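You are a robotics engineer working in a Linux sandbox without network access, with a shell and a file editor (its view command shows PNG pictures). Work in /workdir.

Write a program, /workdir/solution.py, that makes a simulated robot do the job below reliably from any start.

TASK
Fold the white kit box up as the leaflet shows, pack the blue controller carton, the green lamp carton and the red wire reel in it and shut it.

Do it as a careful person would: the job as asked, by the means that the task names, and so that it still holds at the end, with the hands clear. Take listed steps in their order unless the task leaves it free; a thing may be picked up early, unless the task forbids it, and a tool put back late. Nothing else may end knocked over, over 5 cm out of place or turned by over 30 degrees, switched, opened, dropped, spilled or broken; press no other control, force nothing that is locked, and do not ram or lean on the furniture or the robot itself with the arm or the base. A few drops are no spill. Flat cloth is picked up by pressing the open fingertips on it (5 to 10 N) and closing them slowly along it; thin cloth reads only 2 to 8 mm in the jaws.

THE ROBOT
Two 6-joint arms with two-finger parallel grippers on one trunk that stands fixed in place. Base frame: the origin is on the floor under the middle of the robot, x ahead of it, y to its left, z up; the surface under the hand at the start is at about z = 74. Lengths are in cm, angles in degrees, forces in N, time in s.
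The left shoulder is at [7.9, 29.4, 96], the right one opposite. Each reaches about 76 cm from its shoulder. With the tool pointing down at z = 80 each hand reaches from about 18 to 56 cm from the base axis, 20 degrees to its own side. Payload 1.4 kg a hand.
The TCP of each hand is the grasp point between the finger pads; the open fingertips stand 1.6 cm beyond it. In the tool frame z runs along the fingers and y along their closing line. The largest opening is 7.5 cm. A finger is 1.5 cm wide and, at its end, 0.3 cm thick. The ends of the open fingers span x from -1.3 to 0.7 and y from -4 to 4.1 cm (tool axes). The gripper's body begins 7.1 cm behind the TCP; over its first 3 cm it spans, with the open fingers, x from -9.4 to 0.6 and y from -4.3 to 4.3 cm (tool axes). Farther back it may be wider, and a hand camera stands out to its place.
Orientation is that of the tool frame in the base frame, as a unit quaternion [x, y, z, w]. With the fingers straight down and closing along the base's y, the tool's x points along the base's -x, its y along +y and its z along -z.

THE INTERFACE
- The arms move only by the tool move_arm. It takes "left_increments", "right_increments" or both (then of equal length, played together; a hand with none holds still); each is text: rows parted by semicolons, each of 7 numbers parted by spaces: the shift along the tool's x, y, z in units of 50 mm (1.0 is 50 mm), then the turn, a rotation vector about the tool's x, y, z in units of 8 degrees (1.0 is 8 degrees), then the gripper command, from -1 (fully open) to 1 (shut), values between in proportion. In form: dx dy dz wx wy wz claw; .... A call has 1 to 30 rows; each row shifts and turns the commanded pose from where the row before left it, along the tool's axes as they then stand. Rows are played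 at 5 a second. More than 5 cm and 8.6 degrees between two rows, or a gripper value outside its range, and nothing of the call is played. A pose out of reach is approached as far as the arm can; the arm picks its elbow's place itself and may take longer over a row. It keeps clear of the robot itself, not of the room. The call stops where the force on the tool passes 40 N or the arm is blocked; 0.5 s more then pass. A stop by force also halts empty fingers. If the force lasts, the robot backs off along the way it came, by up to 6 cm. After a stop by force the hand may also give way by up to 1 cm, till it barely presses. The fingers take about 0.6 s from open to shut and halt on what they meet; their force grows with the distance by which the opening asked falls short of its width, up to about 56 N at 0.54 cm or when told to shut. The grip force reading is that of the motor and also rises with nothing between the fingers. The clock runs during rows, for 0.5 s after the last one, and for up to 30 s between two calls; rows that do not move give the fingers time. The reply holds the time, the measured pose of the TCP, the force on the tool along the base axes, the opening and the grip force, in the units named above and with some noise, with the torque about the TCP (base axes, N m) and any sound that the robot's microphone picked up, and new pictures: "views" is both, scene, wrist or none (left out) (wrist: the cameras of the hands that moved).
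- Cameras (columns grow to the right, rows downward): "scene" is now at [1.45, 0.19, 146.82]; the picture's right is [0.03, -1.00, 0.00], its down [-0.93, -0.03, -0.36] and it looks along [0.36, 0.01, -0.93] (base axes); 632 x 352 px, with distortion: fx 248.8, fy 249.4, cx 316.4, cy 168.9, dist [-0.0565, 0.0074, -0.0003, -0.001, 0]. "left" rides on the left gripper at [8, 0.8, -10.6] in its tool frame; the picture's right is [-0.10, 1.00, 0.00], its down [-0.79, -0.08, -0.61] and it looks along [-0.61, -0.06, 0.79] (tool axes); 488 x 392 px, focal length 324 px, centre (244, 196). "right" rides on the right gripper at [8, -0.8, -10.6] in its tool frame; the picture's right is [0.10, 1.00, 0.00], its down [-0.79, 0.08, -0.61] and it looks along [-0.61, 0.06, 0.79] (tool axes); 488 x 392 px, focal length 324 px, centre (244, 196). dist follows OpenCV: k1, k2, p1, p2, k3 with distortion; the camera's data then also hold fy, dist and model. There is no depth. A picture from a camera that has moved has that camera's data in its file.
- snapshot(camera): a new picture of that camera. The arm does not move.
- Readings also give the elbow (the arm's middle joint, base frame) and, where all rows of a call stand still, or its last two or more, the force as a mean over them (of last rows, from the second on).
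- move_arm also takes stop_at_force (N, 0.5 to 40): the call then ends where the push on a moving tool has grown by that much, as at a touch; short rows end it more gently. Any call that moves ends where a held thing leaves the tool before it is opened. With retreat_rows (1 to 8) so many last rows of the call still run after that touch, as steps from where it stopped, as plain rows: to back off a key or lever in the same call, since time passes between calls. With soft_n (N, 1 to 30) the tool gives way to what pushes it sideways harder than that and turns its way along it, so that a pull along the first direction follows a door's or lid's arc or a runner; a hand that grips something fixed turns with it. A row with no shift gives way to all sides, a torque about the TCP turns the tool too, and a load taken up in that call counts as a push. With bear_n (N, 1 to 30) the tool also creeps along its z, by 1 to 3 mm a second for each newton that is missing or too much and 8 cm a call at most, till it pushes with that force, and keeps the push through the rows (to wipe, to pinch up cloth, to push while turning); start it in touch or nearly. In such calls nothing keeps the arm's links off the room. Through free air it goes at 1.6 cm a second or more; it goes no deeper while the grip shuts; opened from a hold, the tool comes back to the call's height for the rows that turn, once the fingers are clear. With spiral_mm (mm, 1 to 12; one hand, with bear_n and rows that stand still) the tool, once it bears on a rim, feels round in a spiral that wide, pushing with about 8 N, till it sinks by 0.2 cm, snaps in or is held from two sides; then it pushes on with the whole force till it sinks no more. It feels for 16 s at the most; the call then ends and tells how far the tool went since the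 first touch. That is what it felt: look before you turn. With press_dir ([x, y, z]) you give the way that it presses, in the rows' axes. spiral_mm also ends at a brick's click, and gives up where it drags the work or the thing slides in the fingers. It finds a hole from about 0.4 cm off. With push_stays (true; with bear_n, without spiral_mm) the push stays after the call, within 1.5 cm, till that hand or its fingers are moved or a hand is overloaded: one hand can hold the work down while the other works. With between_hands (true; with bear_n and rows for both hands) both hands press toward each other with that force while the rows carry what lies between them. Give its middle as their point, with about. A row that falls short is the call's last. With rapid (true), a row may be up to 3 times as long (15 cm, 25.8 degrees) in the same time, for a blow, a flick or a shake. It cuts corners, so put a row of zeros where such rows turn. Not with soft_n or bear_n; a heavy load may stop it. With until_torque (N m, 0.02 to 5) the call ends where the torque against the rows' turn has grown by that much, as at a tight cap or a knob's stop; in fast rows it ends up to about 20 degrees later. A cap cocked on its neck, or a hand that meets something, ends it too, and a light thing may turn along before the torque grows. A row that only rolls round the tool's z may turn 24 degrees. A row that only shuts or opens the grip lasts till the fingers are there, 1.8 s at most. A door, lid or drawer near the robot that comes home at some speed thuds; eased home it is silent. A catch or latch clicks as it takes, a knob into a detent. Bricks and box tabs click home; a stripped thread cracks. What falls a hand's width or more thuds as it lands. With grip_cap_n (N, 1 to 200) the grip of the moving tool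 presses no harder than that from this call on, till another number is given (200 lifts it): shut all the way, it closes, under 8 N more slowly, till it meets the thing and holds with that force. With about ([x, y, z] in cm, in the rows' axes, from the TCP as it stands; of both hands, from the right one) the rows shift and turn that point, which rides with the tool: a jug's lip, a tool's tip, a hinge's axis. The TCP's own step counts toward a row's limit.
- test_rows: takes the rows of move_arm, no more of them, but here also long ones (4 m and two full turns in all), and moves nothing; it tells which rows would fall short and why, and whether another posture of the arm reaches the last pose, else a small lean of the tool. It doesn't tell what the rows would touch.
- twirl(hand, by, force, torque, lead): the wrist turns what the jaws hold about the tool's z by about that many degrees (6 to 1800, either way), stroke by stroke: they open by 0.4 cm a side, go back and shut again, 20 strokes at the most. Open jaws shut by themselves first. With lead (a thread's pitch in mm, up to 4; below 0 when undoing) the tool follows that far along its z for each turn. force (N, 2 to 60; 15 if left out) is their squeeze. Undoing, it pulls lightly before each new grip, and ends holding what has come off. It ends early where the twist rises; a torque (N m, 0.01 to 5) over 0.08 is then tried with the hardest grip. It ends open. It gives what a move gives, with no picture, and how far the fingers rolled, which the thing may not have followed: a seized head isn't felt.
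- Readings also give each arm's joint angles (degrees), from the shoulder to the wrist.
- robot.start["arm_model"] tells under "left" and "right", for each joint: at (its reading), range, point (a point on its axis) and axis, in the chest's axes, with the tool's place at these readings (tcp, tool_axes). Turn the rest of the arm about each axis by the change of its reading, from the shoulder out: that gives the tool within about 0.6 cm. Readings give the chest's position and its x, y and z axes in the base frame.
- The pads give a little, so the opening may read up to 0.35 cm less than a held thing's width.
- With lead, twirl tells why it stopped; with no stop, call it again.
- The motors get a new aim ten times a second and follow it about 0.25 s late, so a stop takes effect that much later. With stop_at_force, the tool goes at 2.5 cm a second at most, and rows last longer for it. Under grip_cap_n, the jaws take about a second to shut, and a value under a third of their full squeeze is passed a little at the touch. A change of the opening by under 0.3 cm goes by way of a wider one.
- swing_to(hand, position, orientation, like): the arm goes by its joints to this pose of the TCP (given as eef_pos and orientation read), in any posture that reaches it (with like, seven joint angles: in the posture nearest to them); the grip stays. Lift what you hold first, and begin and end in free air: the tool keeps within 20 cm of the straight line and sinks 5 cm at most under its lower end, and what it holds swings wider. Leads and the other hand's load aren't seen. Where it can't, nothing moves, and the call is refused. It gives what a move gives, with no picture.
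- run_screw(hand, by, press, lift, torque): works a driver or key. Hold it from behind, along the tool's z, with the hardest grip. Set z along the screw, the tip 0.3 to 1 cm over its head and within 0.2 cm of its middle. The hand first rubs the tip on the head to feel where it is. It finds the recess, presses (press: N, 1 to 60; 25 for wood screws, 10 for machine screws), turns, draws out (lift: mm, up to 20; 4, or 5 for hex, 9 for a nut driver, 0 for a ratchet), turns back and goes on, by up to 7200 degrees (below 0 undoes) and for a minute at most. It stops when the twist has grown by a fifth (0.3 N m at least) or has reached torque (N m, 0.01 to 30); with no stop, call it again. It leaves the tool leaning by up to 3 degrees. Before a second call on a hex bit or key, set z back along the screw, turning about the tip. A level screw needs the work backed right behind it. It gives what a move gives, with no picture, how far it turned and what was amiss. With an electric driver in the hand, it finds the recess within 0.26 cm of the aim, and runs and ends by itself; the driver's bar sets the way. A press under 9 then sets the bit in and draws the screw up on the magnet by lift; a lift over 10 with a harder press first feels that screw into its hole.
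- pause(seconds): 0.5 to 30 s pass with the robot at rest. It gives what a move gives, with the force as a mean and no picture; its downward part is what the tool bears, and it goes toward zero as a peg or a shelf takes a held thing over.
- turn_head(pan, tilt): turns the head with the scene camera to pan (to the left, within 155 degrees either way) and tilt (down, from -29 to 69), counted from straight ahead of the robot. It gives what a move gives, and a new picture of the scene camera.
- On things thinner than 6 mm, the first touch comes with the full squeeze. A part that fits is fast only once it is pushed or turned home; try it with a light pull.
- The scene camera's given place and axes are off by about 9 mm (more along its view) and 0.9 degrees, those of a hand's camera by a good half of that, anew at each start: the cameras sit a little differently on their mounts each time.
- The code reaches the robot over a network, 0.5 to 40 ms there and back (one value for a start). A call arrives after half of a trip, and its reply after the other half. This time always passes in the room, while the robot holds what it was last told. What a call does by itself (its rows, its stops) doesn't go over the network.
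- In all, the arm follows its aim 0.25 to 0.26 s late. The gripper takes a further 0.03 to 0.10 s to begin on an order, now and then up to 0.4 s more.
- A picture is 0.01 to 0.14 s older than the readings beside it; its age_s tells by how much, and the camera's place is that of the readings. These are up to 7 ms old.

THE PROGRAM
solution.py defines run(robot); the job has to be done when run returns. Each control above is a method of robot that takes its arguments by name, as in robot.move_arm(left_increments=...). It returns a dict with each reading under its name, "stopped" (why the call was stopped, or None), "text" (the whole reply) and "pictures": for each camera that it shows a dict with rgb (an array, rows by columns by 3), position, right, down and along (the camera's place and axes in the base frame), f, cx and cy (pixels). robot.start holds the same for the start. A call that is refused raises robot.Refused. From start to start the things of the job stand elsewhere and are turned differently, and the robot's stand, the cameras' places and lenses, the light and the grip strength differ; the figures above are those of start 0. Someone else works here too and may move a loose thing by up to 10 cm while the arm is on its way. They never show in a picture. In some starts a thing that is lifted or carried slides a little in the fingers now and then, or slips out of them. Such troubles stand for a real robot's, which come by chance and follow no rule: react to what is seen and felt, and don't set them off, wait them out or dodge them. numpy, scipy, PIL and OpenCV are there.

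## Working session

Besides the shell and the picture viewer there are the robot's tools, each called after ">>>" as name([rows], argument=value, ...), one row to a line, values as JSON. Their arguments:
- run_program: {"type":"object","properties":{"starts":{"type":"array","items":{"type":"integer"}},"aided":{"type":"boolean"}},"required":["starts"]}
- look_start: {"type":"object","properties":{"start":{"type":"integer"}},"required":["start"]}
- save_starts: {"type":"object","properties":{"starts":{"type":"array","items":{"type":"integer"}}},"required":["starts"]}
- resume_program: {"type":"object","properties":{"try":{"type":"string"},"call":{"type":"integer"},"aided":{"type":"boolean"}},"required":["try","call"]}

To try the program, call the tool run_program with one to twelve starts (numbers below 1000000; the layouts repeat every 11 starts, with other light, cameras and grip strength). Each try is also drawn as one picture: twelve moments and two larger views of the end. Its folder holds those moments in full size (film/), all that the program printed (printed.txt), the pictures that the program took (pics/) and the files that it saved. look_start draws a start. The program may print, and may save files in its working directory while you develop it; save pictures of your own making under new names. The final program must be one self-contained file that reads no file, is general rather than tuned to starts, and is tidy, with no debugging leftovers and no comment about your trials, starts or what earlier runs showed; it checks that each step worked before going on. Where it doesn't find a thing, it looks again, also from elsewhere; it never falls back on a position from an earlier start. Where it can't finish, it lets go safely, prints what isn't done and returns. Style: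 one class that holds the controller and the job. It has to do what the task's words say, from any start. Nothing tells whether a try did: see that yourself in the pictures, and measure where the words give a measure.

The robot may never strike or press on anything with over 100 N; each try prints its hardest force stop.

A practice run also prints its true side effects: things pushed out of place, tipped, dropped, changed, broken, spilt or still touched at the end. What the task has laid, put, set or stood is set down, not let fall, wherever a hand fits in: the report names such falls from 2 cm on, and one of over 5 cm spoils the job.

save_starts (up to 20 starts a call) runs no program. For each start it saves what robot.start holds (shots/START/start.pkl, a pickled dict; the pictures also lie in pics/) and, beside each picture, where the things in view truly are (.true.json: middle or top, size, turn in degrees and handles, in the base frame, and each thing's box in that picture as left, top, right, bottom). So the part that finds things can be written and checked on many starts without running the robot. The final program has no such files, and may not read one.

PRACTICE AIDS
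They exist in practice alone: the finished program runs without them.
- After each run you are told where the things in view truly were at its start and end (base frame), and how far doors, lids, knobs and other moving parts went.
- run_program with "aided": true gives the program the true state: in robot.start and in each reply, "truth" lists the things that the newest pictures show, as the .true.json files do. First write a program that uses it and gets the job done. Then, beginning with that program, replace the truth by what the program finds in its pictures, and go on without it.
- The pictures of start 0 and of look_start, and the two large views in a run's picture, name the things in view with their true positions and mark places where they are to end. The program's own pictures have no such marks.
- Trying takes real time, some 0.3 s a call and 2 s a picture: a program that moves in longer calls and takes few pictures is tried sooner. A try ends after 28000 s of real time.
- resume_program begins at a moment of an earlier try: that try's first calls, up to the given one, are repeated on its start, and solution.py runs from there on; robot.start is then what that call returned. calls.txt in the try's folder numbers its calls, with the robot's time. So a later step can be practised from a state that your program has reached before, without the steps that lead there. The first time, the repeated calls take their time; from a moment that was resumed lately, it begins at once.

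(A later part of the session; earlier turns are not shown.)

```bash
cd /workdir && cat src/a_head.py src/b_motion.py
```

```text
"""Fold the white kit box, pack the two cartons and the reel, and shut the lid.

Lengths are in cm, angles in degrees, forces in N. A pose is the place of the point between the
fingertips together with the tool's axes. The box frame has its origin on the table under the
middle of the floor, x toward the right side and y toward the lid.
"""
from collections import namedtuple
from itertools import product
from types import SimpleNamespace

import cv2
import numpy as np
from scipy.ndimage import gaussian_filter, map_coordinates
from scipy.optimize import least_squares
from scipy.spatial.transform import Rotation

X, Y, Z = np.eye(3)
TABLE = 74.0
STAND = 17.2  # the grippers stay ahead of this x, clear of the robot's own stand

HANDS = ('left', 'right')
SIDE = {'left': 1, 'right': -1}
OTHER = {'left': 'right', 'right': 'left'}
JOINTS = [0, 1, 3, 4, 5, 6]  # the readings that belong to real joints
STIFFNESS = np.array([300, 210, 210, 15, 15.5, 10.5])  # N m / rad
TIP = 1.6  # from the TCP to the fingertips
OPEN = 7.5
# Likely size of an arm's errors: joint offsets, place and turn of its base and of its camera.
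ARM_ERRORS = np.repeat([2.0, 0.9, 1.0, 0.5, 0.4], [6, 3, 3, 3, 3])
HEAD_ERRORS = np.repeat([0.8, 0.6], 3)

CARD = 0.3
SLOT = (2.9, 6.55, -6.12, -5.67)  # the floor's slots: x from, x to (on both sides), y from, y to
BLUE, GREEN, REEL = 'blue controller carton', 'green lamp carton', 'red wire reel'
ITEMS = {BLUE: (7.6, 5.2), GREEN: (7.0, 3.8), REEL: (4.8, 4.8)}
ITEM_HEIGHT = 1.8
# Where the items go, from the middle of the inside; y counts toward the end that the reel goes to.
PLACES = {BLUE: (-4.1, 0), GREEN: (3.1, -2.35), REEL: (3.4, 2.45)}

FLEX = 0.08  # cm / N that the fingertips give way sideways beyond what the joints tell
CREASE_MOMENT = 18.0  # N cm
# Poses of the box (x, y, yaw) in which the hands reach the panels that are worked on.
LID_TO_RIGHT = np.array([37.0, 3.0, -180.0])
LID_TO_ROBOT = np.array([48.0, 0.0, 90.0])
PACKING = np.array([35.5, 1.5, -180.0])

# The panels that are lifted from the table: the middle of the crease, the panel's length, where
# the box is held meanwhile, the angle to bend it to and the least angle that it has to keep.
Fold = namedtuple('Fold', 'hinge length hold peak enough')
FOLDS = {'left side': Fold((-8.65, 0), 5.15, (1.5, 0), 162, 84),
         'right side': Fold((8.65, 0), 5.15, (-1.5, 0), 162, 84),
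         'front wall': Fold((0, -6.65), 5.1, None, None, None),
         'inner wall': Fold((2.8, -12.45), 4.85, None, None, None),
         'flap': Fold((0, 24), 4.2, (0, 15.5), 103, 50),
         'left wing': Fold((-8.25, 19.2), 4.25, (1, 18), 166, 84),
         'right wing': Fold((8.25, 19.2), 4.25, (-1, 18), 166, 84)}


class Trouble(Exception):
    """A step cannot be carried out."""


def vec(*values):
    return np.array(values, float)


def norm(v):
    return np.linalg.norm(v)


def unit(v):
    return np.asarray(v, float) / norm(v)


def sin(angle):
    return np.sin(np.radians(angle))


def cos(angle):
    return np.cos(np.radians(angle))


def wrap(angle):
    return (angle + 180) % 360 - 180


def heading(v):
    return np.degrees(np.arctan2(v[1], v[0]))


def level(angle):
    """The horizontal direction with this heading."""
    return vec(cos(angle), sin(angle), 0)


def raised(out, angle):
    """The horizontal direction `out`, lifted by an angle."""
    return cos(angle) * out + sin(angle) * Z


def turn(axis, angle):
    x, y, z = unit(axis)
    skew = np.array([[0, -z, y], [z, 0, -x], [-y, x, 0]])
    return np.eye(3) + sin(angle) * skew + (1 - cos(angle)) * skew @ skew


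def to_rotvec(R):
    return np.degrees(Rotation.from_matrix(R).as_rotvec())


def from_rotvec(w):
    return turn(w, norm(w)) if np.any(w) else np.eye(3)


def tool(camera, toward=X, lean=0):
    """Axes of a tool that points down, its camera on one side, its wrist leaning one way."""
    x = level(heading(camera))
    return turn(np.cross(Z, toward), lean) @ np.stack([x, np.cross(x, Z), -Z], 1)


def forward(arm, q):
    """Pose of an arm at these joint angles, with a point and the axis of each joint."""
    R, t, points, axes = np.eye(3), np.zeros(3), [], []
    for point, axis, angle in zip(arm.point, arm.axis, q - arm.at):
        points.append(R @ point + t)
        axes.append(R @ axis)
        step = turn(axis, angle)
        t = t + R @ (point - step @ point)
        R = R @ step
    return R @ arm.tip + t, R @ arm.axes, np.array(points), np.array(axes)


def jacobian(tip, points, axes):
    return np.vstack([np.cross(axes, tip - points).T, axes.T])


def inverse(arm, p, R, q):
    """Joint angles near q that give this pose, or None."""
    weight = np.repeat([1.0, 20.0], 3)
    last = np.inf
    for _ in range(40):
        tip, axes, *joints = forward(arm, q)
        miss = np.r_[p - tip, np.radians(to_rotvec(R @ axes.T))] * weight
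        if norm(miss) < 0.01 or abs(last - norm(miss)) < 0.01 * norm(miss):
            break
        last = norm(miss)
        J = jacobian(tip, *joints) * weight[:, None]
        step = np.degrees(np.linalg.solve(J.T @ J + 0.3 * np.eye(6), J.T @ miss))
        q = np.clip(q + step * min(1, 20 / abs(step).max()), arm.low, arm.high)
    return q if norm(miss) < 0.1 else None


def with_errors(arm, errors):
    """The arm as it really is, given its errors in the order of ARM_ERRORS."""
    R, base = from_rotvec(errors[9:12]), arm.point[0]
    shift = base + errors[6:9] - R @ base
    return SimpleNamespace(
        at=arm.at - errors[:6], low=arm.low, high=arm.high, point=arm.point @ R.T + shift,
        axis=arm.axis @ R.T, tip=R @ arm.tip + shift, axes=R @ arm.axes,
        eye=arm.eye + errors[12:15], eye_axes=from_rotvec(errors[15:18]) @ arm.eye_axes)


def camera_of(picture):
    axes = np.array([picture['right'], picture['down'], picture['along']]).T
    lens = np.array([[picture['f'], 0, picture['cx'] - 0.5],
                     [0, picture.get('fy', picture['f']), picture['cy'] - 0.5], [0, 0, 1]])
    return SimpleNamespace(
        rgb=np.asarray(picture['rgb'], np.float32), p=vec(*picture['position']), lens=lens,
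        R=Rotation.from_matrix(axes).as_matrix(), dist=vec(*picture.get('dist', [0] * 5)))


def placed(view, p, R):
    return SimpleNamespace(**{**vars(view), 'p': p, 'R': R})


def nudged(view, change):
    return placed(view, view.p + change[:3], from_rotvec(change[3:]) @ view.R)


def project(view, points):
    local = (points - view.p) @ view.R
    x, y = np.moveaxis(local[..., :2] / np.maximum(local[..., 2:], 0.5), -1, 0)
    k1, k2, p1, p2, k3 = view.dist
    r2 = np.minimum(x * x + y * y, 3)
    k = 1 + r2 * (k1 + r2 * (k2 + r2 * k3))
    bent = np.stack([x * k + 2 * p1 * x * y + p2 * (r2 + 2 * x * x),
                     y * k + 2 * p2 * x * y + p1 * (r2 + 2 * y * y)], -1)
    return bent * np.diag(view.lens)[:2] + view.lens[:2, 2]


def rays(view, pixels):
    """Directions through these pixels, one unit long along the camera's axis."""
    flat = cv2.undistortPoints(np.asarray(pixels, float).reshape(-1, 1, 2), view.lens, view.dist)
    return np.c_[flat[:, 0], np.ones(len(flat))] @ view.R.T


def on_plane(view, pixels, z):
    d = rays(view, pixels)
    return view.p + d * (z - view.p[2]) / np.minimum(d[:, 2:], -0.01)


def grid(x0, x1, y0, y1, z, step):
    x, y = np.meshgrid(np.arange(x0, x1, step), np.arange(y0, y1, step), indexing='ij')
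    return np.stack([x, y, np.full_like(x, z)], -1)


def resample(view, image, points, border=0):
    pixels = project(view, points).astype(np.float32)
    return cv2.remap(image, pixels, None, cv2.INTER_LINEAR, borderValue=border)


def rest_after(peak):
    """The angle that a crease springs back to."""
    return max(0.0, 0.667 * (peak - 17.7))


def blank_panels():
    """Each panel of the flat blank: parent, a point of its crease, its way out, its outline."""
    def whole(*half):
        return list(half) + [(-x, y) for x, y in half[::-1]]

    def ear(way, end):
        return [(x, way * y) for x, y in
                ((8.95, 6.3), (13.6, 6.3), (13.6, 10.15), (12.6, end), (8.95, end))]

    panels = {
        'floor': (None, None, None, whole((8.65, -6.65), (8.65, 6.65))),
        'front wall': ('floor', -6.65 * Y, -Y, whole((8.78, -6.65), (8.78, -11.75))),
        'wall top': ('front wall', -11.75 * Y, -Y, whole((8.35, -11.75), (8.35, -12.45))),
        'inner wall': ('wall top', -12.45 * Y, -Y, whole((8.35, -12.45), (8.1, -17.3))),
        'back wall': ('floor', 6.65 * Y, Y, whole((8.65, 6.65), (8.65, 11.75))),
        'lid': ('back wall', 11.75 * Y, Y, whole((8.25, 11.75), (8.25, 24))),
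        'flap': ('lid', 24 * Y, Y, whole((7.68, 24), (6.52, 28.2)))}
    right_half = {
        'side': ('floor', 8.65 * X, X, [(8.65, -6.3), (13.8, -6.3), (13.8, 6.3), (8.65, 6.3)]),
        'front ear': ('side', -6.3 * Y, -Y, ear(-1, 12.25)),
        'back ear': ('side', 6.3 * Y, Y, ear(1, 12.1)),
        'wing': ('lid', 8.25 * X, X, [(8.25, 12.3), (9.1, 12.5), (9.9, 13.07), (10.9, 14.2),
                                      (11.95, 15.95), (12.5, 17.05), (12.5, 21.6), (8.25, 23.25)]),
        'tab': ('inner wall', -17.3 * Y, -Y,
                [(3.05, -17.3), (6.47, -17.3), (6.4, -17.6), (3.12, -17.6)])}
    for side, flip in (('right ', vec(1, 1, 1)), ('left ', vec(-1, 1, 1))):
        for name, (parent, crease, out, outline) in right_half.items():
            parent = side + parent if parent == 'side' else parent
            panels[side + name] = (parent, crease * flip, out * flip, outline * flip[:2])
    return panels


def blank_edges(panels):
    """The bounding planes of each panel, and points along all edges of both its faces."""
    x0, x1, y0, y1 = SLOT
    slots = [vec((s * x0, y0), (s * x1, y0), (s * x1, y1), (s * x0, y1)) for s in (1, -1)]
    planes, samples = [], []
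    for index, (parent, _, _, outline) in enumerate(panels.values()):
        corners = np.array(outline)
        normals = np.array([unit((y, -x, 0)) for x, y in np.roll(corners, -1, 0) - corners])
        normals *= np.sign(((corners - corners.mean(0)) * normals[:, :2]).sum(1))[:, None]
        planes.append((np.vstack([normals, Z, -Z]),
                       np.r_[(corners * normals[:, :2]).sum(1), CARD / 2, CARD / 2]))
        for loop in [corners] + ([] if parent else slots):
            for a, b in zip(loop, np.roll(loop, -1, 0)):
                count = max(1, int(norm(b - a) / 0.35))
                samples += [(index, *(a + (b - a) * (k + 0.5) / count), z, *unit(b - a), 0)
                            for k in range(count) for z in (CARD / 2, -CARD / 2)]
    samples = np.array(samples)
    return planes, samples[:, 0].astype(int), samples[:, 1:4], samples[:, 4:]


PANELS = blank_panels()
NAMES = list(PANELS)
CREASES = [name for name in NAMES if name != 'floor' and not name.endswith('tab')]
PLANES, EDGE_PANEL, EDGE_POINT, EDGE_WAY = blank_edges(PANELS)


def panel_frames(box, bend):
    """Rotations and shifts that take the flat panels to a box at (x, y, yaw) with these bends."""
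    frames = {'floor': (turn(Z, box[2]), vec(box[0], box[1], TABLE + CARD / 2))}
    for name in NAMES[1:]:
        parent, crease, out, _ = PANELS[name]
        R, t = frames[parent]
        step = turn((out[1], -out[0], 0), bend.get(name, 0))
        frames[name] = R @ step, t + R @ (crease - step @ crease)
    return tuple(np.array(part) for part in zip(*frames.values()))


def edge_points(frames, which, ahead=0.0):
    panel, flat = EDGE_PANEL[which], EDGE_POINT[which] + ahead * EDGE_WAY[which]
    return np.einsum('nij,nj->ni', frames[0][panel], flat) + frames[1][panel]


def cast(frames, origin, directions):
    """How far each ray goes till it meets the box, and whether it meets a face turned up there."""
    depth, lit = np.full(len(directions), 1e4), np.zeros(len(directions), bool)
    for index, (R, t, (normals, offsets)) in enumerate(zip(*frames, PLANES)):
        start, way = (origin - t) @ R, directions @ R
        slope = way @ normals.T + 1e-12
        reach = (offsets - normals @ start) / slope
        entries = np.where(slope < 0, reach, -1e4)
        entry, plane = entries.max(1), entries.argmax(1)
        hit = (entry < np.where(slope > 0, reach, 1e4).min(1)) & (entry < depth) & (entry > 0)
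        face = (plane >= len(offsets) - 2) & (normals[plane] @ R[2] > 0.6)
        if index == 0:
            x, y, _ = (start + entry[:, None] * way).T
            face &= ~((SLOT[0] < abs(x)) & (abs(x) < SLOT[1]) & (SLOT[2] < y) & (y < SLOT[3]))
        depth[hit], lit[hit] = entry[hit], face[hit]
    return depth, lit


def visible_edges(frames, view, which):
    """Those of the edge points that the view should show, with their pixels and outward normals.

    An edge is of kind 0 where a bright face ends, of kind 1 where a steep one stands out on the table.
    """
    points = edge_points(frames, which)
    pixels, depth = project(view, points), (points - view.p) @ view.R[:, 2]
    keep = (depth > 3) & (pixels > 4).all(1) & (pixels < vec(*view.mask.shape[::-1]) - 5).all(1)
    keep[keep] = view.mask[pixels[keep, 1].astype(int), pixels[keep, 0].astype(int)] == 0
    which, pixels, depth, high = which[keep], pixels[keep], depth[keep], points[keep, 2] > TABLE + 1
    if not len(which):
        return which, pixels, pixels, which
    way = project(view, edge_points(frames, which, 0.05)) - pixels
    normals = way[:, ::-1] * [1, -1] / (np.linalg.norm(way, axis=1, keepdims=True) + 1e-9)
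    probes = pixels + vec(0.2, 1.3, -0.2, -1.3)[:, None, None] * normals
    far, lit = (part.reshape(4, -1) for part in cast(frames, view.p, rays(view, probes)))
    kind = (high & ~lit.any(0)).astype(int)
    inside = np.where(kind, far < 1e3, lit)
    keep = (inside[0] == inside[1]) & (inside[2] == inside[3]) & (inside[0] != inside[2])
    keep &= abs(np.minimum(far[0], far[2]) - depth) < 0.4
    normals[inside[0]] *= -1
    return which[keep], pixels[keep], normals[keep], kind[keep]


def find_edges(view, pixels, normals, kind, reach):
    """How far along each normal the edge really lies, in pixels, and how clear it is (0 to 1)."""
    steps = np.arange(-np.ceil(reach) - 2, np.ceil(reach) + 2.1, 0.5)
    line = pixels[:, None] + steps[:, None] * normals[:, None]
    aside = 1.5 * normals[:, None, ::-1] * [1, -1]
    layer = np.broadcast_to(kind, (len(steps), len(kind)))
    profile = np.mean([map_coordinates(view.card, (layer, *(line + k * aside).T[::-1]), order=1,
                                       mode='nearest').T for k in (-1, 0, 1)], 0)
    inside, outside, drop = profile[:, :-8], profile[:, 8:], profile[:, 2:-6] - profile[:, 6:-2]
    steps, line, rows = steps[4:-4], line[:, 4:-4], np.arange(len(pixels))
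    contrast = np.clip((inside - outside) / (abs(inside) + abs(outside) + 8), 0, 1)
    score = contrast ** 2 * np.sqrt(np.maximum(drop, 0)) * np.exp(-0.5 * (steps / reach) ** 2)
    score *= map_coordinates(view.mask, line.T[::-1], order=0, cval=1).T == 0
    best = np.clip(score.argmax(1), 1, len(steps) - 2)
    for _ in range(3):
        climb = np.argmax([drop[rows, best + k] + 1e-6 * (k == 0) for k in (-1, 0, 1)], 0) - 1
        best = np.clip(best + climb, 1, len(steps) - 2)
    a, b, c = (drop[rows, best + k] for k in (-1, 0, 1))
    shift = steps[best] + 0.25 * np.clip((c - a) / np.maximum(2 * b - a - c, 1e-3), -1, 1)
    return shift, np.where(score.max(1) > 0.3, contrast[rows, best], 0)


class KitBoxPacker:
    """Controller of both arms and all cameras, and the steps of the job."""

    def __init__(self, robot):
        self.robot = robot
        self.read = dict(robot.start)
        self.nominal = {hand: self.read_arm(hand) for hand in HANDS}
        self.arm = dict(self.nominal)
        self.head = np.zeros(6)
        self.q, self.sent = {}, {}
        for hand in HANDS:
            self.resync(hand)
        self.jaws = {hand: OPEN for hand in HANDS}
        self.lead = {hand: np.zeros(3) for hand in HANDS}
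        self.heard = ''
        self.colours, self.tips, self.sightings = {}, {}, []
        self.box = None
        self.bend = {name: 0.0 for name in CREASES}
        self.working = {}  # the creases being worked on, each with the range of its bend
        self.items, self.loose = {}, set(ITEMS)
        self.carrying = self.reel_end = None
        self.table_edge = self.leaflet = None

    # ---------------------------------------------------------------- the arms

    def read_arm(self, hand):
        model, chest = self.read['arm_model'][hand], vec(*self.read['chest position'])
        axes = Rotation.from_matrix(np.array(model['tool_axes']).T).as_matrix()
        low, high = np.array(model['range'])[JOINTS].T
        (p, R), camera = self.reading(hand), camera_of(self.read['pictures'][hand])
        return SimpleNamespace(
            at=np.array(model['at'])[JOINTS], low=low + 1, high=high - 1,
            point=np.array(model['point'])[JOINTS] + chest,
            axis=np.array([unit(model['axis'][j]) for j in JOINTS]),
            tip=model['tcp'] + chest + TIP * axes[:, 2], axes=axes,
            eye=(camera.p - p) @ R, eye_axes=R.T @ camera.R)

    def call(self, control, **arguments):
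        reply = getattr(self.robot, control)(**arguments)
        self.read.update(reply)
        self.heard += ''.join(row for row in reply['text'].split('\n') if row.startswith('heard'))
        return reply

    def reading(self, hand):
        R = Rotation.from_quat(self.read[hand + '_orientation']).as_matrix()
        return self.read[hand + '_eef_pos'] + TIP * R[:, 2], R

    def joints(self, hand):
        return np.array(self.read[hand + '_joint angles'])[JOINTS]

    def force(self, hand):
        return vec(*self.read[hand + '_ft_force'])

    def width(self, hand):
        return self.read[hand + '_width']

    def pose(self, hand):
        """Where the hand really is."""
        return forward(self.arm[hand], self.joints(hand))[:2]

    def aim(self, hand):
        """Where the hand has been told to be."""
        return forward(self.arm[hand], self.q[hand])[:2]

    def resync(self, hand):
        """Count further rows from where the hand is, as the robot does after a stop."""
        self.q[hand], self.sent[hand] = self.joints(hand), self.reading(hand)

    def solve(self, hand, p, R):
        """Joint angles for a pose, with the elbow up, or None."""
        azimuth = heading(p - self.arm[hand].point[0])
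        roll = SIDE[hand] * wrap(heading(R[:, 0]) - azimuth - 180)
        if abs(roll) > 135:
            return None
        return inverse(self.arm[hand], p, R, vec(-SIDE[hand] * azimuth, 40, 80, 45, 90, roll))

    def reachable(self, hand, poses, opening=0.0):
        """How many of these poses the hand can take one after the other, clear of the stand."""
        corners = np.array([(x, way * (opening / 2 + y), z) for way in (1, -1) for x, y, z in
                            ((0.6, 0.3, 0), (0.6, 2.6, -8.7), (-9.4, 2.6, -8.7), (7.5, 0, -12))])
        q = None
        for count, (p, R, *_) in enumerate(poses):
            q = self.solve(hand, p, R) if q is None else inverse(self.arm[hand], p, R, q)
            if q is None or abs(q[5]) > 113:
                return count
            if p[0] < STAND + 14 and any(tip[0] + (corners @ axes[0]).min() < STAND for tip, axes in
                                         ((p, R), forward(self.nominal[hand], q)[:2])):
                return count
        return len(poses)

    def plan(self, hand, path, step=3.5, angle=7.5, after=None):
        """Joint angles and jaw openings, row by row, through poses (p, R) or (p, R, opening)."""
        q, jaws = after or (self.q[hand], self.jaws[hand])
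        (p, R), plan = forward(self.arm[hand], q)[:2], []
        for to, axes, *opening in path:
            jaws = opening[0] if opening else jaws
            swing = to_rotvec(R.T @ axes)
            count = int(max(1, np.ceil(norm(to - p) / step), np.ceil(norm(swing) / angle)))
            for part in np.arange(1, count + 1) / count:
                q = inverse(self.arm[hand], p + (to - p) * part, R @ from_rotvec(swing * part), q)
                if q is None:
                    raise Trouble(f'the {hand} hand cannot reach {to.round(1)}')
                plan.append((q, jaws))
            p, R = to, axes
        return plan

    def play(self, plans, wait=0, **options):
        """Send the planned rows. Tells whether all of them were played."""
        count = max(map(len, plans.values())) + wait
        for first in range(0, count, 30):
            texts = {}
            for hand, plan in plans.items():
                rows = []
                for index in range(first, min(first + 30, count)):
                    self.q[hand], self.jaws[hand] = plan[min(index, len(plan) - 1)]
                    (p, R), (to, axes) = self.sent[hand], forward(self.nominal[hand], self.q[hand])[:2]
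                    shift = (to - TIP * axes[:, 2] - p + TIP * R[:, 2]) @ R
                    claw = np.clip(1 - 2 * self.jaws[hand] / OPEN, -1, 1)
                    rows.append(' '.join(f'{value:.5f}' for value in
                                         (*shift / 5, *to_rotvec(R.T @ axes) / 8, claw)))
                    self.sent[hand] = to, axes
                texts[hand + '_increments'] = ';'.join(rows)
            reply = self.call('move_arm', **texts, **options)
            if reply['stopped'] or 'out of reach' in reply['text']:
                for hand in HANDS if reply['stopped'] else plans:
                    self.resync(hand)
                return False
        return True

    def move(self, paths, step=3.5, angle=7.5, **options):
        plans = {hand: self.plan(hand, path, step, angle) for hand, path in paths.items()}
        return self.play(plans, **options)

    def go(self, hand, *path, **options):
        """Take one hand through these poses; a stop on the way is trouble."""
        if not self.move({hand: path}, **options):
            raise Trouble(f'the {hand} hand was stopped: {self.read["stopped"] or "out of reach"}')

    def grip(self, hand, opening, force=200):
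        self.go(hand, (*self.aim(hand), opening), wait=1 if opening else 5, grip_cap_n=force)

    def settle(self, hand, p, R):
        """Go to a pose in free air, making up for friction. Returns what had to be added for that."""
        self.go(hand, (p, R), wait=1)
        miss = p - self.pose(hand)[0]
        fix = 0.8 * miss * min(1, 1 / norm(miss)) * (norm(miss) > 0.2)
        if fix.any():
            self.go(hand, (p + fix, R), wait=1)
        return fix

    def route(self, hand, p, R, opening, height):
        """Plan the way up to this height above the table, across by the joints, and down."""
        def above(point, x=0):
            return vec(max(x, point[0]), point[1], max(TABLE + height, point[2]))

        start, axes = self.aim(hand)
        plan = self.plan(hand, [(above(start), axes), (above(start, STAND + 11), axes)])
        first, last = plan[-1][0], self.solve(hand, above(p, STAND + 11), R)
        if last is None:
            raise Trouble(f'the {hand} hand cannot reach {above(p).round(1)}')
        poses = [forward(self.arm[hand], q)[:2] for q in np.linspace(first, last, 13)]
        pace = max(max(norm(b[0] - a[0]) / 4, norm(to_rotvec(a[1].T @ b[1])) / 7.5)
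                   for a, b in zip(poses, poses[1:]))
        for q in np.linspace(first, last, int(12 * pace) + 2)[1:]:
            tip, axes = forward(self.arm[hand], q)[:2]
            lifted = inverse(self.arm[hand], above(tip), axes, q)
            plan.append((q if lifted is None else lifted, opening))
        return plan + self.plan(hand, [(above(p), R), (p, R)], after=plan[-1])

    def travel(self, goals, height=10, **options):
        """Take each hand to its goal (p, R, opening), over everything on the table."""
        plans = {hand: self.route(hand, *goal, height) for hand, goal in goals.items()}
        self.lead.update({hand: np.zeros(3) for hand in goals})
        if not self.play(plans, wait=1, **options):
            raise Trouble(f'a hand was stopped on its way: {self.read["stopped"] or "out of reach"}')

    def home(self, hand):
        return vec(32, 32 * SIDE[hand], TABLE + 17), tool(-X), self.jaws[hand]

    def retire(self, *hands):
        self.travel({hand: self.home(hand) for hand in hands}, grip_cap_n=200)

    def back_off(self):
        """Put back an item that is carried, let go of the box and take both hands aside."""
        if self.carrying:
            (hand, p, R), self.carrying = self.carrying, None
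            if self.width(hand) > 3:
                self.travel({hand: (p + 1.5 * Z, R, 0)}, height=7.5)
                self.release(hand, p, R)
        for hand in sorted(HANDS, key=lambda hand: -self.pose(hand)[0][2]):
            self.resync(hand)
            p, R = self.pose(hand)
            if p[2] < TABLE + 13:
                opening = min(OPEN, self.width(hand) + 1.5 * (self.width(hand) > self.jaws[hand] + 0.1))
                self.move({hand: [(p + 0.3 * Z, R, opening)]}, wait=3)
                for length in (8, 5, 3):
                    if self.reachable(hand, [(p - length * R[:, 2], R)]):
                        self.move({hand: [(p - length * R[:, 2], R)]}, step=1.5)
                        break
        for hand in sorted(HANDS, key=lambda hand: -SIDE[hand] * self.pose(hand)[0][1]):
            self.retire(hand)

    def persist(self, action, *arguments, tries=4):
        """Do a step; after trouble, back off and begin it again with a new look."""
        for left in reversed(range(tries)):
            try:
                return action(*arguments)
            except Trouble:
                if not left:
                    raise
                self.back_off()

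    def pushing(self, hand, p, R, force, contact=None):
        """The pose to ask for so that the soft arm, held back at (p, R), pushes with this force."""
        q = inverse(self.arm[hand], p, R, self.q[hand])
        if q is None:
            raise Trouble(f'the {hand} hand cannot reach {p.round(1)}')
        _, _, *joints = forward(self.arm[hand], q)
        torques = jacobian(p if contact is None else contact, *joints)[:3].T @ force / 100
        return forward(self.arm[hand], q + np.degrees(torques / STIFFNESS))[:2]

    def press(self, hand, p, R, force, contact=None):
        """Press down on a surface at p. Returns the push that has to be asked for to get that."""
        self.go(hand, (p, R), step=0.7)
        asked = 0
        for _ in range(5):
            missing = force - self.force(hand)[2]
            if abs(missing) < 2.5:
                break
            asked += 0.7 * missing
            self.go(hand, self.pushing(hand, p, R, -asked * Z, contact), step=0.5)
            if self.pose(hand)[0][2] < p[2] - 1.3:
                raise Trouble(f'the {hand} hand finds nothing to press on')
        return asked
```

```bash
cd /workdir && cat src/c_vision.py
```

```text
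    # ---------------------------------------------------------------- pictures

    def view(self, name):
        """A new picture, with the camera at its calibrated place and the robot masked out."""
        if name != 'scene':
            self.call('pause', seconds=0.5)
        view = camera_of(self.call('snapshot', camera=name)['pictures'][name])
        view.name, view.given = name, (view.p, view.R)
        view.q = None if name == 'scene' else self.joints(name)
        view.p, view.R = self.camera_pose(view, self.arm, self.head)
        view.mask = self.robot_mask(view)
        if name not in self.colours:
            self.colours[name] = self.learn_colours(view)
        self.colour(view, *self.colours[name])
        return view

    @staticmethod
    def colour(view, wood, card):
        blueness = view.rgb[..., 2] - wood[2] / wood[0] * view.rgb[..., 0]
        darkness = 0.5 * np.maximum(0.8 * wood[0] - view.rgb[..., 0], 0)
        view.card = gaussian_filter([blueness, blueness + darkness], (0, 0.6, 0.6))
        view.balanced = view.rgb / card

    def camera_pose(self, view, arms, head):
        p, R = view.given
        if view.name == 'scene':
            return p + head[:3], from_rotvec(head[3:]) @ R
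        nominal, arm = self.nominal[view.name], arms[view.name]
        (read, read_axes), (true, true_axes) = forward(nominal, view.q)[:2], forward(arm, view.q)[:2]
        axes = R @ nominal.eye_axes.T
        tip = true + (p - axes @ nominal.eye - read)
        axes = true_axes @ read_axes.T @ axes
        return tip + axes @ arm.eye, axes @ arm.eye_axes

    def robot_mask(self, view):
        mask = np.zeros(view.rgb.shape[:2], np.uint8)
        for hand in HANDS:
            tip, R, joints, _ = forward(self.arm[hand], self.joints(hand))
            own, half = view.name == hand, self.width(hand) / 2
            margin = 0.35 if hand in self.tips else 1.0
            margin += 0 if own else 0.4
            solids = [[(x, y, z) for x in (1, -9.6) for y in (-6.5, 6.5) for z in (-8.3, -13)]]
            sections = ((margin, -0.5, 0.25), (-4, -4.2, 1.0), (-8.7, -9.4, 2.6))
            for way in (1, -1):
                solids += [[(x, way * (half + y), z) for z, fin, thick in pair
                            for x in (0.6 + margin, fin - margin) for y in (-margin, thick + margin)]
                           for pair in (sections[:2], sections[1:])]
            solids = [tip + np.array(solid) @ R.T for solid in solids]
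            if not own:
                ball = np.vstack([np.eye(3), -np.eye(3)])
                wrist = tip - 16 * R[:, 2]
                for a, b, radius in ((wrist, tip + R @ self.arm[hand].eye, 3.2),
                                     (wrist, joints[4], 6.5), (joints[4], joints[3], 7),
                                     (joints[3], joints[2], 8), (joints[2], joints[1], 8)):
                    solids.append(np.vstack([a + radius * ball, b + radius * ball]))
            for solid in solids:
                if ((solid - view.p) @ view.R[:, 2] > 3).any():
                    outline = cv2.convexHull(project(view, solid).astype(np.int32))
                    cv2.fillConvexPoly(mask, outline, 1)
        return mask

    @staticmethod
    def learn_colours(view):
        """The colours that this camera gives to the wood and to the white card."""
        table = grid(28, 62, -35, 35, TABLE, 0.4)
        colours = resample(view, view.rgb, table)[resample(view, view.mask, table, 1) == 0]
        colours = colours[colours[:, 0] > 40]
        if len(colours) < 200:
            raise Trouble(f'the {view.name} camera does not see the table')
        ratio = colours[:, 2] / colours[:, 0]
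        split = np.mean(np.percentile(ratio, [5, 92]))
        return np.median(colours[ratio < split], 0), np.median(colours[ratio >= split], 0)

    def cardness(self, view, points):
        """From -1 for wood to 1 for card at these points, and 0 where the view cannot tell."""
        wood, card = self.colours[view.name]
        colours = resample(view, view.balanced, points)
        ratio, low = colours[..., 2] / (colours[..., 0] + 1e-3), wood[2] / wood[0] * card[0] / card[2]
        score = np.clip(2 * (ratio - low) / (1 - low) - 1, -1, 1)
        seen = (resample(view, view.mask, points, 1) == 0) & (colours[..., 0] > 0.15)
        return (score * seen * np.where(score > 0, np.minimum(colours[..., 0] / 0.6, 1), 1)).astype(np.float32)

    # ---------------------------------------------------------------- the box

    def search_box(self, view, turns):
        """Match the box's silhouette, turned by each of these angles, all over the table."""
        step, reach = 0.5, 32
        x, y, yaw = self.box
        around = grid(x - reach, x + reach + 0.1, y - reach, y + reach + 0.1, TABLE, step)
        depth, _ = cast(panel_frames(self.box, self.bend), view.p, around.reshape(-1, 3) - view.p)
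        shape = (depth < 2).reshape(around.shape[:2]).astype(np.float32)
        template = 2.5 * shape - 1.5 * cv2.dilate(shape, np.ones((11, 11)))
        seen = self.cardness(view, grid(15 - reach, 70 + reach, -40 - reach, 40 + reach, TABLE, step))
        matches = []
        for angle in turns:
            spin = cv2.getRotationMatrix2D((reach / step, reach / step), float(angle), 1)
            scores = cv2.matchTemplate(seen, cv2.warpAffine(template, spin, shape.shape), cv2.TM_CCORR)
            _, score, _, (column, row) = cv2.minMaxLoc(scores)
            matches.append((score, 15 + row * step, -40 + column * step, wrap(yaw + angle)))
        return vec(*max(matches)[1:])

    @staticmethod
    def fit(views, box, bend, spread, reach):
        """Fit the box's edges to the views.

        The unknowns are the box's x, y and yaw, the bends, and a shift and a turn of each camera.
        `spread` is how far each may stray, `reach` how far off an edge is first looked for.
        """
        first = 3 + len(CREASES)
        prior = np.r_[box, [bend[name] for name in CREASES], np.zeros(6 * len(views))]
        state, free = prior.copy(), np.flatnonzero(spread)
        pull = np.diag(spread[free] ** -2.0)

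        def unpack(x):
            cameras = [nudged(view, change) for view, change in zip(views, x[first:].reshape(-1, 6))]
            return panel_frames(x[:3], dict(zip(CREASES, x[3:first]))), cameras

        def misses(x):
            frames, cameras = unpack(x)
            return np.concatenate([((project(camera, edge_points(frames, which)) - target) * normals).sum(1)
                                   for camera, (which, target, normals, *_) in zip(cameras, matches)])

        for span in np.r_[np.geomspace(reach, 0.2, int(3 + 2 * np.sqrt(reach))), 0.2]:
            frames, cameras = unpack(state)
            matches = []
            for camera in cameras:
                which, pixels, normals, kind = visible_edges(frames, camera, np.arange(len(EDGE_POINT)))
                window = max(2, span * camera.lens[0, 0] / norm(camera.p - frames[1][0]))
                shift, clear = find_edges(camera, pixels, normals, kind, window)
                matches.append((which, pixels + shift[:, None] * normals, normals, clear,
                                np.full(len(which), window)))
            which, _, _, clear, window = (np.concatenate(part) for part in zip(*matches))
            miss = misses(state)
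            J = np.stack([misses(state + 0.01 * np.eye(len(state))[k]) - miss for k in free], 1) / 0.01
            for share in (0.6, 0.4, 0.25, 0.18):
                scale = np.maximum(share * window, 0.7)
                weight = clear / (1 + (miss / scale) ** 2) ** 2 / (2 * scale) ** 2
                knowledge = J.T @ (J * weight[:, None])
                change = -np.linalg.solve(knowledge + pull,
                                          J.T @ (weight * miss) + pull @ (state - prior)[free])
                state[free] += change
                miss = miss + J @ change
        good = (clear > 0.25) & (abs(miss) < 1.5)
        return SimpleNamespace(
            box=state[:3], bend=dict(zip(CREASES, state[3:first])), cameras=unpack(state)[1],
            knowledge=knowledge, good=good, panel=EDGE_PANEL[which],
            share=good.sum() / (len(good) + 10))

    def sight_blank(self, view, slack):
        """Locate a camera against the flat blank, for the calibration; None if that fails."""
        spread = np.r_[np.zeros(3 + len(CREASES)), np.repeat([slack, 2 * slack], 3)]
        for reach in (2 * slack, slack, 3 * slack):
            fit = self.fit([view], self.box, self.bend, spread, reach)
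            if fit.share > 0.7 and fit.good.sum() > 100:
                camera, R = fit.cameras[0], turn(Z, self.box[2])
                noise = np.linalg.inv(fit.knowledge + 1e-3 * np.eye(6)) + np.diag(np.repeat([0.05, 0.15], 3) ** 2)
                return SimpleNamespace(
                    name=view.name, given=view.given, q=view.q, p=(camera.p - self.at(0, 0, 0)) @ R,
                    R=R.T @ camera.R, weight=np.linalg.cholesky(np.linalg.inv(noise)).T)
        return None

    def find_tips(self, hand, views):
        """The directions, in the hand camera's axes, in which it sees its two open fingertips."""
        brightest = cv2.GaussianBlur(np.max([view.rgb.mean(2) for view in views], 0), (0, 0), 0.7)
        camera = placed(views[0], self.nominal[hand].eye, self.nominal[hand].eye_axes)
        found = []
        for way in (1, -1):
            tip = vec(0.48, way * 3.98, 0)
            left, top = project(camera, tip).astype(int) - 45
            window = brightest[top:top + 100, left:left + 90]
            dark, light = np.percentile(window, [2, 60])
            _, labels = cv2.connectedComponents((window < (dark + light) / 2).astype(np.uint8))
            rows, columns = np.nonzero(np.isin(labels, labels[-1]) & (labels > 0))
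            if light > 2.2 * dark and len(rows) and rows.min() > 0:
                pixel = left + columns[rows <= rows.min() + 2].mean(), top + rows.min()
                found.append((tip, rays(camera, [pixel])[0] @ camera.R))
        return found

    def calibrate(self):
        """Work out the errors of the arms and cameras from pictures of the flat blank."""
        stations = ((0, 6, 15, 0, 0), (-6, 9, 8, 0, 35), (5, 5, 10, -70, 0), (-4, 0, 9, 30, -10),
                    (3, 8, 11, -125, 5), (2, -3, 8, 0, 22), (-8, 4, 12, -35, 12))
        sightings = [self.sight_blank(self.view('scene'), 1.0)]
        for hand in HANDS:
            side, shoulder = SIDE[hand], self.arm[hand].point[0] * [1, 1, 0] + TABLE * Z
            middle = self.at(0, 3, 0) - shoulder
            middle = shoulder + middle * min(1, 44 / norm(middle))
            views = []
            for x, y, z, roll, lean in stations:
                goal = middle + (x, side * y, z), tool(level(180 + side * roll), side * Y, lean), OPEN
                if self.reachable(hand, [goal]) and goal[0][0] < self.leaflet - 14:
                    self.travel({hand: goal}, height=8)
                    views.append(self.view(hand))
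            self.retire(hand)
            found = [self.sight_blank(view, 0.8 if self.sightings else 1.8) for view in views]
            if sum(sighting is not None for sighting in found) < 3:
                raise Trouble(f'the {hand} camera does not make out the blank')
            sightings += found
            self.tips[hand] = self.find_tips(hand, views)
        self.sightings.append((self.box, [sighting for sighting in sightings if sighting]))
        self.adjust()

    def adjust(self):
        """Choose the errors, and the places of the blank, that fit all sightings best."""
        spread = np.r_[ARM_ERRORS, ARM_ERRORS, HEAD_ERRORS, [5, 5, 8] * len(self.sightings)]

        def unpack(x):
            x = x * spread
            arms = {hand: with_errors(self.nominal[hand], errors)
                    for hand, errors in zip(HANDS, x[:36].reshape(2, 18))}
            boxes = [box + change for (box, _), change in zip(self.sightings, x[42:].reshape(-1, 3))]
            return arms, x[36:42], boxes

        def misses(x):
            arms, head, boxes = unpack(x)
            parts = [x]
            for box, (_, sightings) in zip(boxes, self.sightings):
                origin, axes = vec(*box[:2], TABLE), turn(Z, box[2])
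                for seen in sightings:
                    p, R = self.camera_pose(seen, arms, head)
                    miss = np.r_[p - origin - axes @ seen.p, to_rotvec(R @ (axes @ seen.R).T)]
                    parts.append(seen.weight @ miss)
            for hand, arm in arms.items():
                for tip, direction in self.tips[hand]:
                    local = (tip - arm.eye) @ arm.eye_axes
                    parts.append((local - local[2] * direction)[:2] / 0.04)
            return np.concatenate(parts)

        best = least_squares(misses, np.zeros(len(spread)), loss='soft_l1', f_scale=2.5, max_nfev=25).x
        self.arm, self.head, boxes = unpack(best)
        self.box = boxes[-1]

    def at(self, x, y, z):
        """A point of the box frame in the base frame."""
        return vec(*self.box[:2], TABLE) + self.way(vec(x, y, z))

    def way(self, direction):
        return turn(Z, self.box[2]) @ direction

    def best_bend(self, views, name):
        """That angle of a crease for which the views show the most of its panels' edges."""
        moving = {name}
        for panel, (parent, *_) in PANELS.items():
            if parent in moving:
                moving.add(panel)
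        which = np.flatnonzero(np.isin(EDGE_PANEL, [NAMES.index(panel) for panel in moving]))

        def evidence(angle):
            frames = panel_frames(self.box, {**self.bend, name: angle})
            total = 2 * np.exp(-0.5 * ((angle - self.bend[name]) / 8) ** 2)
            for view in views:
                _, *edges = visible_edges(frames, view, which)
                window = max(1.5, 0.25 * view.lens[0, 0] / norm(view.p - frames[1][0]))
                shift, clear = find_edges(view, *edges, window)
                total += (clear * np.exp(-0.5 * (shift / window) ** 2) - 0.3).sum()
            return total

        return max(np.arange(*self.working[name], 3.0), key=evidence)

    def look(self, *cameras, moved=0.5):
        """Find the box anew, and the bends of the creases being worked on.

        `moved` is how far the box is likely to have gone.
        """
        views = [self.view(name) for name in (*cameras, 'scene')]

        def refit(loose, moved):
            bends = [6 if name in loose else 2 * (self.bend[name] != 0) for name in CREASES]
            spread = np.r_[moved, moved, 4 * moved, bends]
            for view in views:
                spread = np.r_[spread, np.repeat([0.03, 0.02] if view.name == 'scene' else [0.1, 0.25], 3)]
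            return self.fit(views, self.box, self.bend, spread, 1.5 * moved + 0.3)

        fit = refit((), moved)
        if fit.share < 0.55:
            self.box = self.search_box(views[-1], range(-45, 46, 3))
            fit = max(fit, refit((), 1.0), key=lambda result: result.share)
        self.box = fit.box
        if self.working:
            for name in list(self.working) * min(2, len(self.working)):
                self.bend[name] = self.best_bend(fit.cameras, name)
            fit = refit(self.working, 0.3)
        if fit.share < 0.4:
            raise Trouble('the box is not to be seen as expected')
        self.box = fit.box
        self.bend = {name: angle * (abs(angle) > 3) for name, angle in fit.bend.items()}
        return fit

    # ---------------------------------------------------------------- the room and the items

    def survey(self):
        """Find the blank, the table's front edge and the leaflet."""
        self.travel({hand: (vec(30, 40 * SIDE[hand], TABLE + 19), tool(-X), OPEN) for hand in HANDS},
                    height=19)
        for tilt in (60, 54, 66):
            self.call('turn_head', pan=0, tilt=tilt)
            view = self.view('scene')
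            self.box = vec(40, 0, 0)
            self.box = self.search_box(view, range(0, 360, 4))
            spread = np.r_[2, 2, 5, np.zeros(len(CREASES)), HEAD_ERRORS]
            fit = self.fit([view], self.box, self.bend, spread, 1.5)
            if fit.share > 0.6:
                break
        else:
            raise Trouble('the flat blank is not to be seen')
        self.box = fit.box
        view = fit.cameras[0]
        table = grid(8, 95, -25, 25, TABLE, 0.5)
        depth, _ = cast(panel_frames(self.box, self.bend), view.p, table.reshape(-1, 3) - view.p)
        bare = cv2.erode((depth > 2).reshape(table.shape[:2]).astype(np.uint8), np.ones((5, 5))) > 0
        seen, red = self.cardness(view, table), resample(view, view.rgb, table)[..., 0]
        wood = (seen < -0.3) & (red > 0.6 * self.colours['scene'][0][0])
        self.table_edge = table[np.argmax(wood.sum(1) > 0.5 * bare.sum(1)), 0, 0]
        upright = cv2.erode(((seen > -0.2) & bare).astype(np.uint8), np.ones((15, 7)), anchor=(3, 0))
        beyond = table[upright.any(1) & (table[:, 0, 0] > self.table_edge + 35), 0, 0]
        self.leaflet = beyond.min() if len(beyond) else 80

    @staticmethod
    def coloured(view, name):
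        """The pixels that have a carton's colour."""
        r, g, b = np.moveaxis(cv2.GaussianBlur(view.balanced, (0, 0), 0.6), -1, 0)
        if name == BLUE:
            return np.uint8((b > 1.25 * r + 0.03) & (b > 1.15 * g))
        return np.uint8((g > 1.12 * r + 0.02) & (g > 1.12 * b))

    def find_carton(self, view, name, height):
        """Centre and heading of a carton whose bottom is this high, from its coloured outline."""
        blobs = cv2.morphologyEx(self.coloured(view, name), cv2.MORPH_CLOSE, np.ones((5, 5)))
        length, width = ITEMS[name]
        corners = np.array([(x * length / 2, y * width / 2, z * ITEM_HEIGHT)
                            for x in (1, -1) for y in (1, -1) for z in (0, 1)])
        compass = np.array([level(angle)[:2] for angle in range(0, 360, 10)]).T
        top, found = TABLE + height + ITEM_HEIGHT, []
        for contour in cv2.findContours(blobs, cv2.RETR_EXTERNAL, cv2.CHAIN_APPROX_SIMPLE)[0]:
            outline = on_plane(view, cv2.convexHull(contour), top)[:, :2].astype(np.float32)
            x, y = outline.mean(0)
            if not (0.5 < cv2.contourArea(outline) / (length * width) < 2.2 and 12 < x < 75 and abs(y) < 55):
                continue
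            extent = (outline @ compass).max(0)

            def misses(pose):
                ends = vec(*pose[:2], TABLE + height) + corners @ turn(Z, pose[2]).T - view.p
                shadow = view.p + ends * (top - view.p[2]) / ends[:, 2:]
                return np.r_[(shadow[:, :2] @ compass).max(0) - extent - pose[3], pose[3]]

            found += [least_squares(misses, (x, y, yaw, 0.1), loss='cauchy', f_scale=0.15)
                      for yaw in (0, 45, 90, 135)]
        found = [fit for fit in found if np.median(abs(fit.fun)) < 0.3 and abs(fit.x[3] - 0.2) < 0.6]
        return min(found, key=lambda fit: fit.cost).x[:3] if found else None

    def find_reel(self, view, height):
        """Centre of the reel whose bottom is this high: a white label inside a dark rim."""
        step = 0.12
        table = grid(12, 70, -55, 58, TABLE + height + ITEM_HEIGHT, step)
        seen = resample(view, view.mask | self.coloured(view, GREEN), table, 1) == 0
        seen &= (table - view.p) @ view.R[:, 2] > 5
        red, _, blue = np.moveaxis(np.sqrt(resample(view, view.balanced, table)), -1, 0)
        white, shade = np.minimum(red, blue), 0.3 * red + 0.7 * blue
        radius = np.linalg.norm(np.mgrid[-20:21, -20:21], axis=0) * step
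        label, rim = (radius > 0.6) & (radius < 1.55), (radius > 1.95) & (radius < 2.3)
        compass = np.arctan2(*np.mgrid[-20:21, -20:21]) // (np.pi / 3) % 6

        def mean(image, zone):
            return cv2.filter2D(np.float32(image), -1, zone / zone.sum())

        steps = np.sort([mean(white, label & (compass == k)) - mean(shade, rim & (compass == k))
                         for k in range(6)], 0)
        score = (steps[0] + steps[1] + steps.mean(0)) / 3 / (mean(white, label) + 0.1)
        score *= mean(seen, radius < 2.3) > 0.93
        row, column = np.unravel_index(score.argmax(), score.shape)
        self.score = score[row, column]
        return vec(*table[row, column, :2], 0) if score[row, column] > 0.23 else None

    def find_item(self, view, name, height=0.0):
        return self.find_reel(view, height) if name == REEL else self.find_carton(view, name, height)
```

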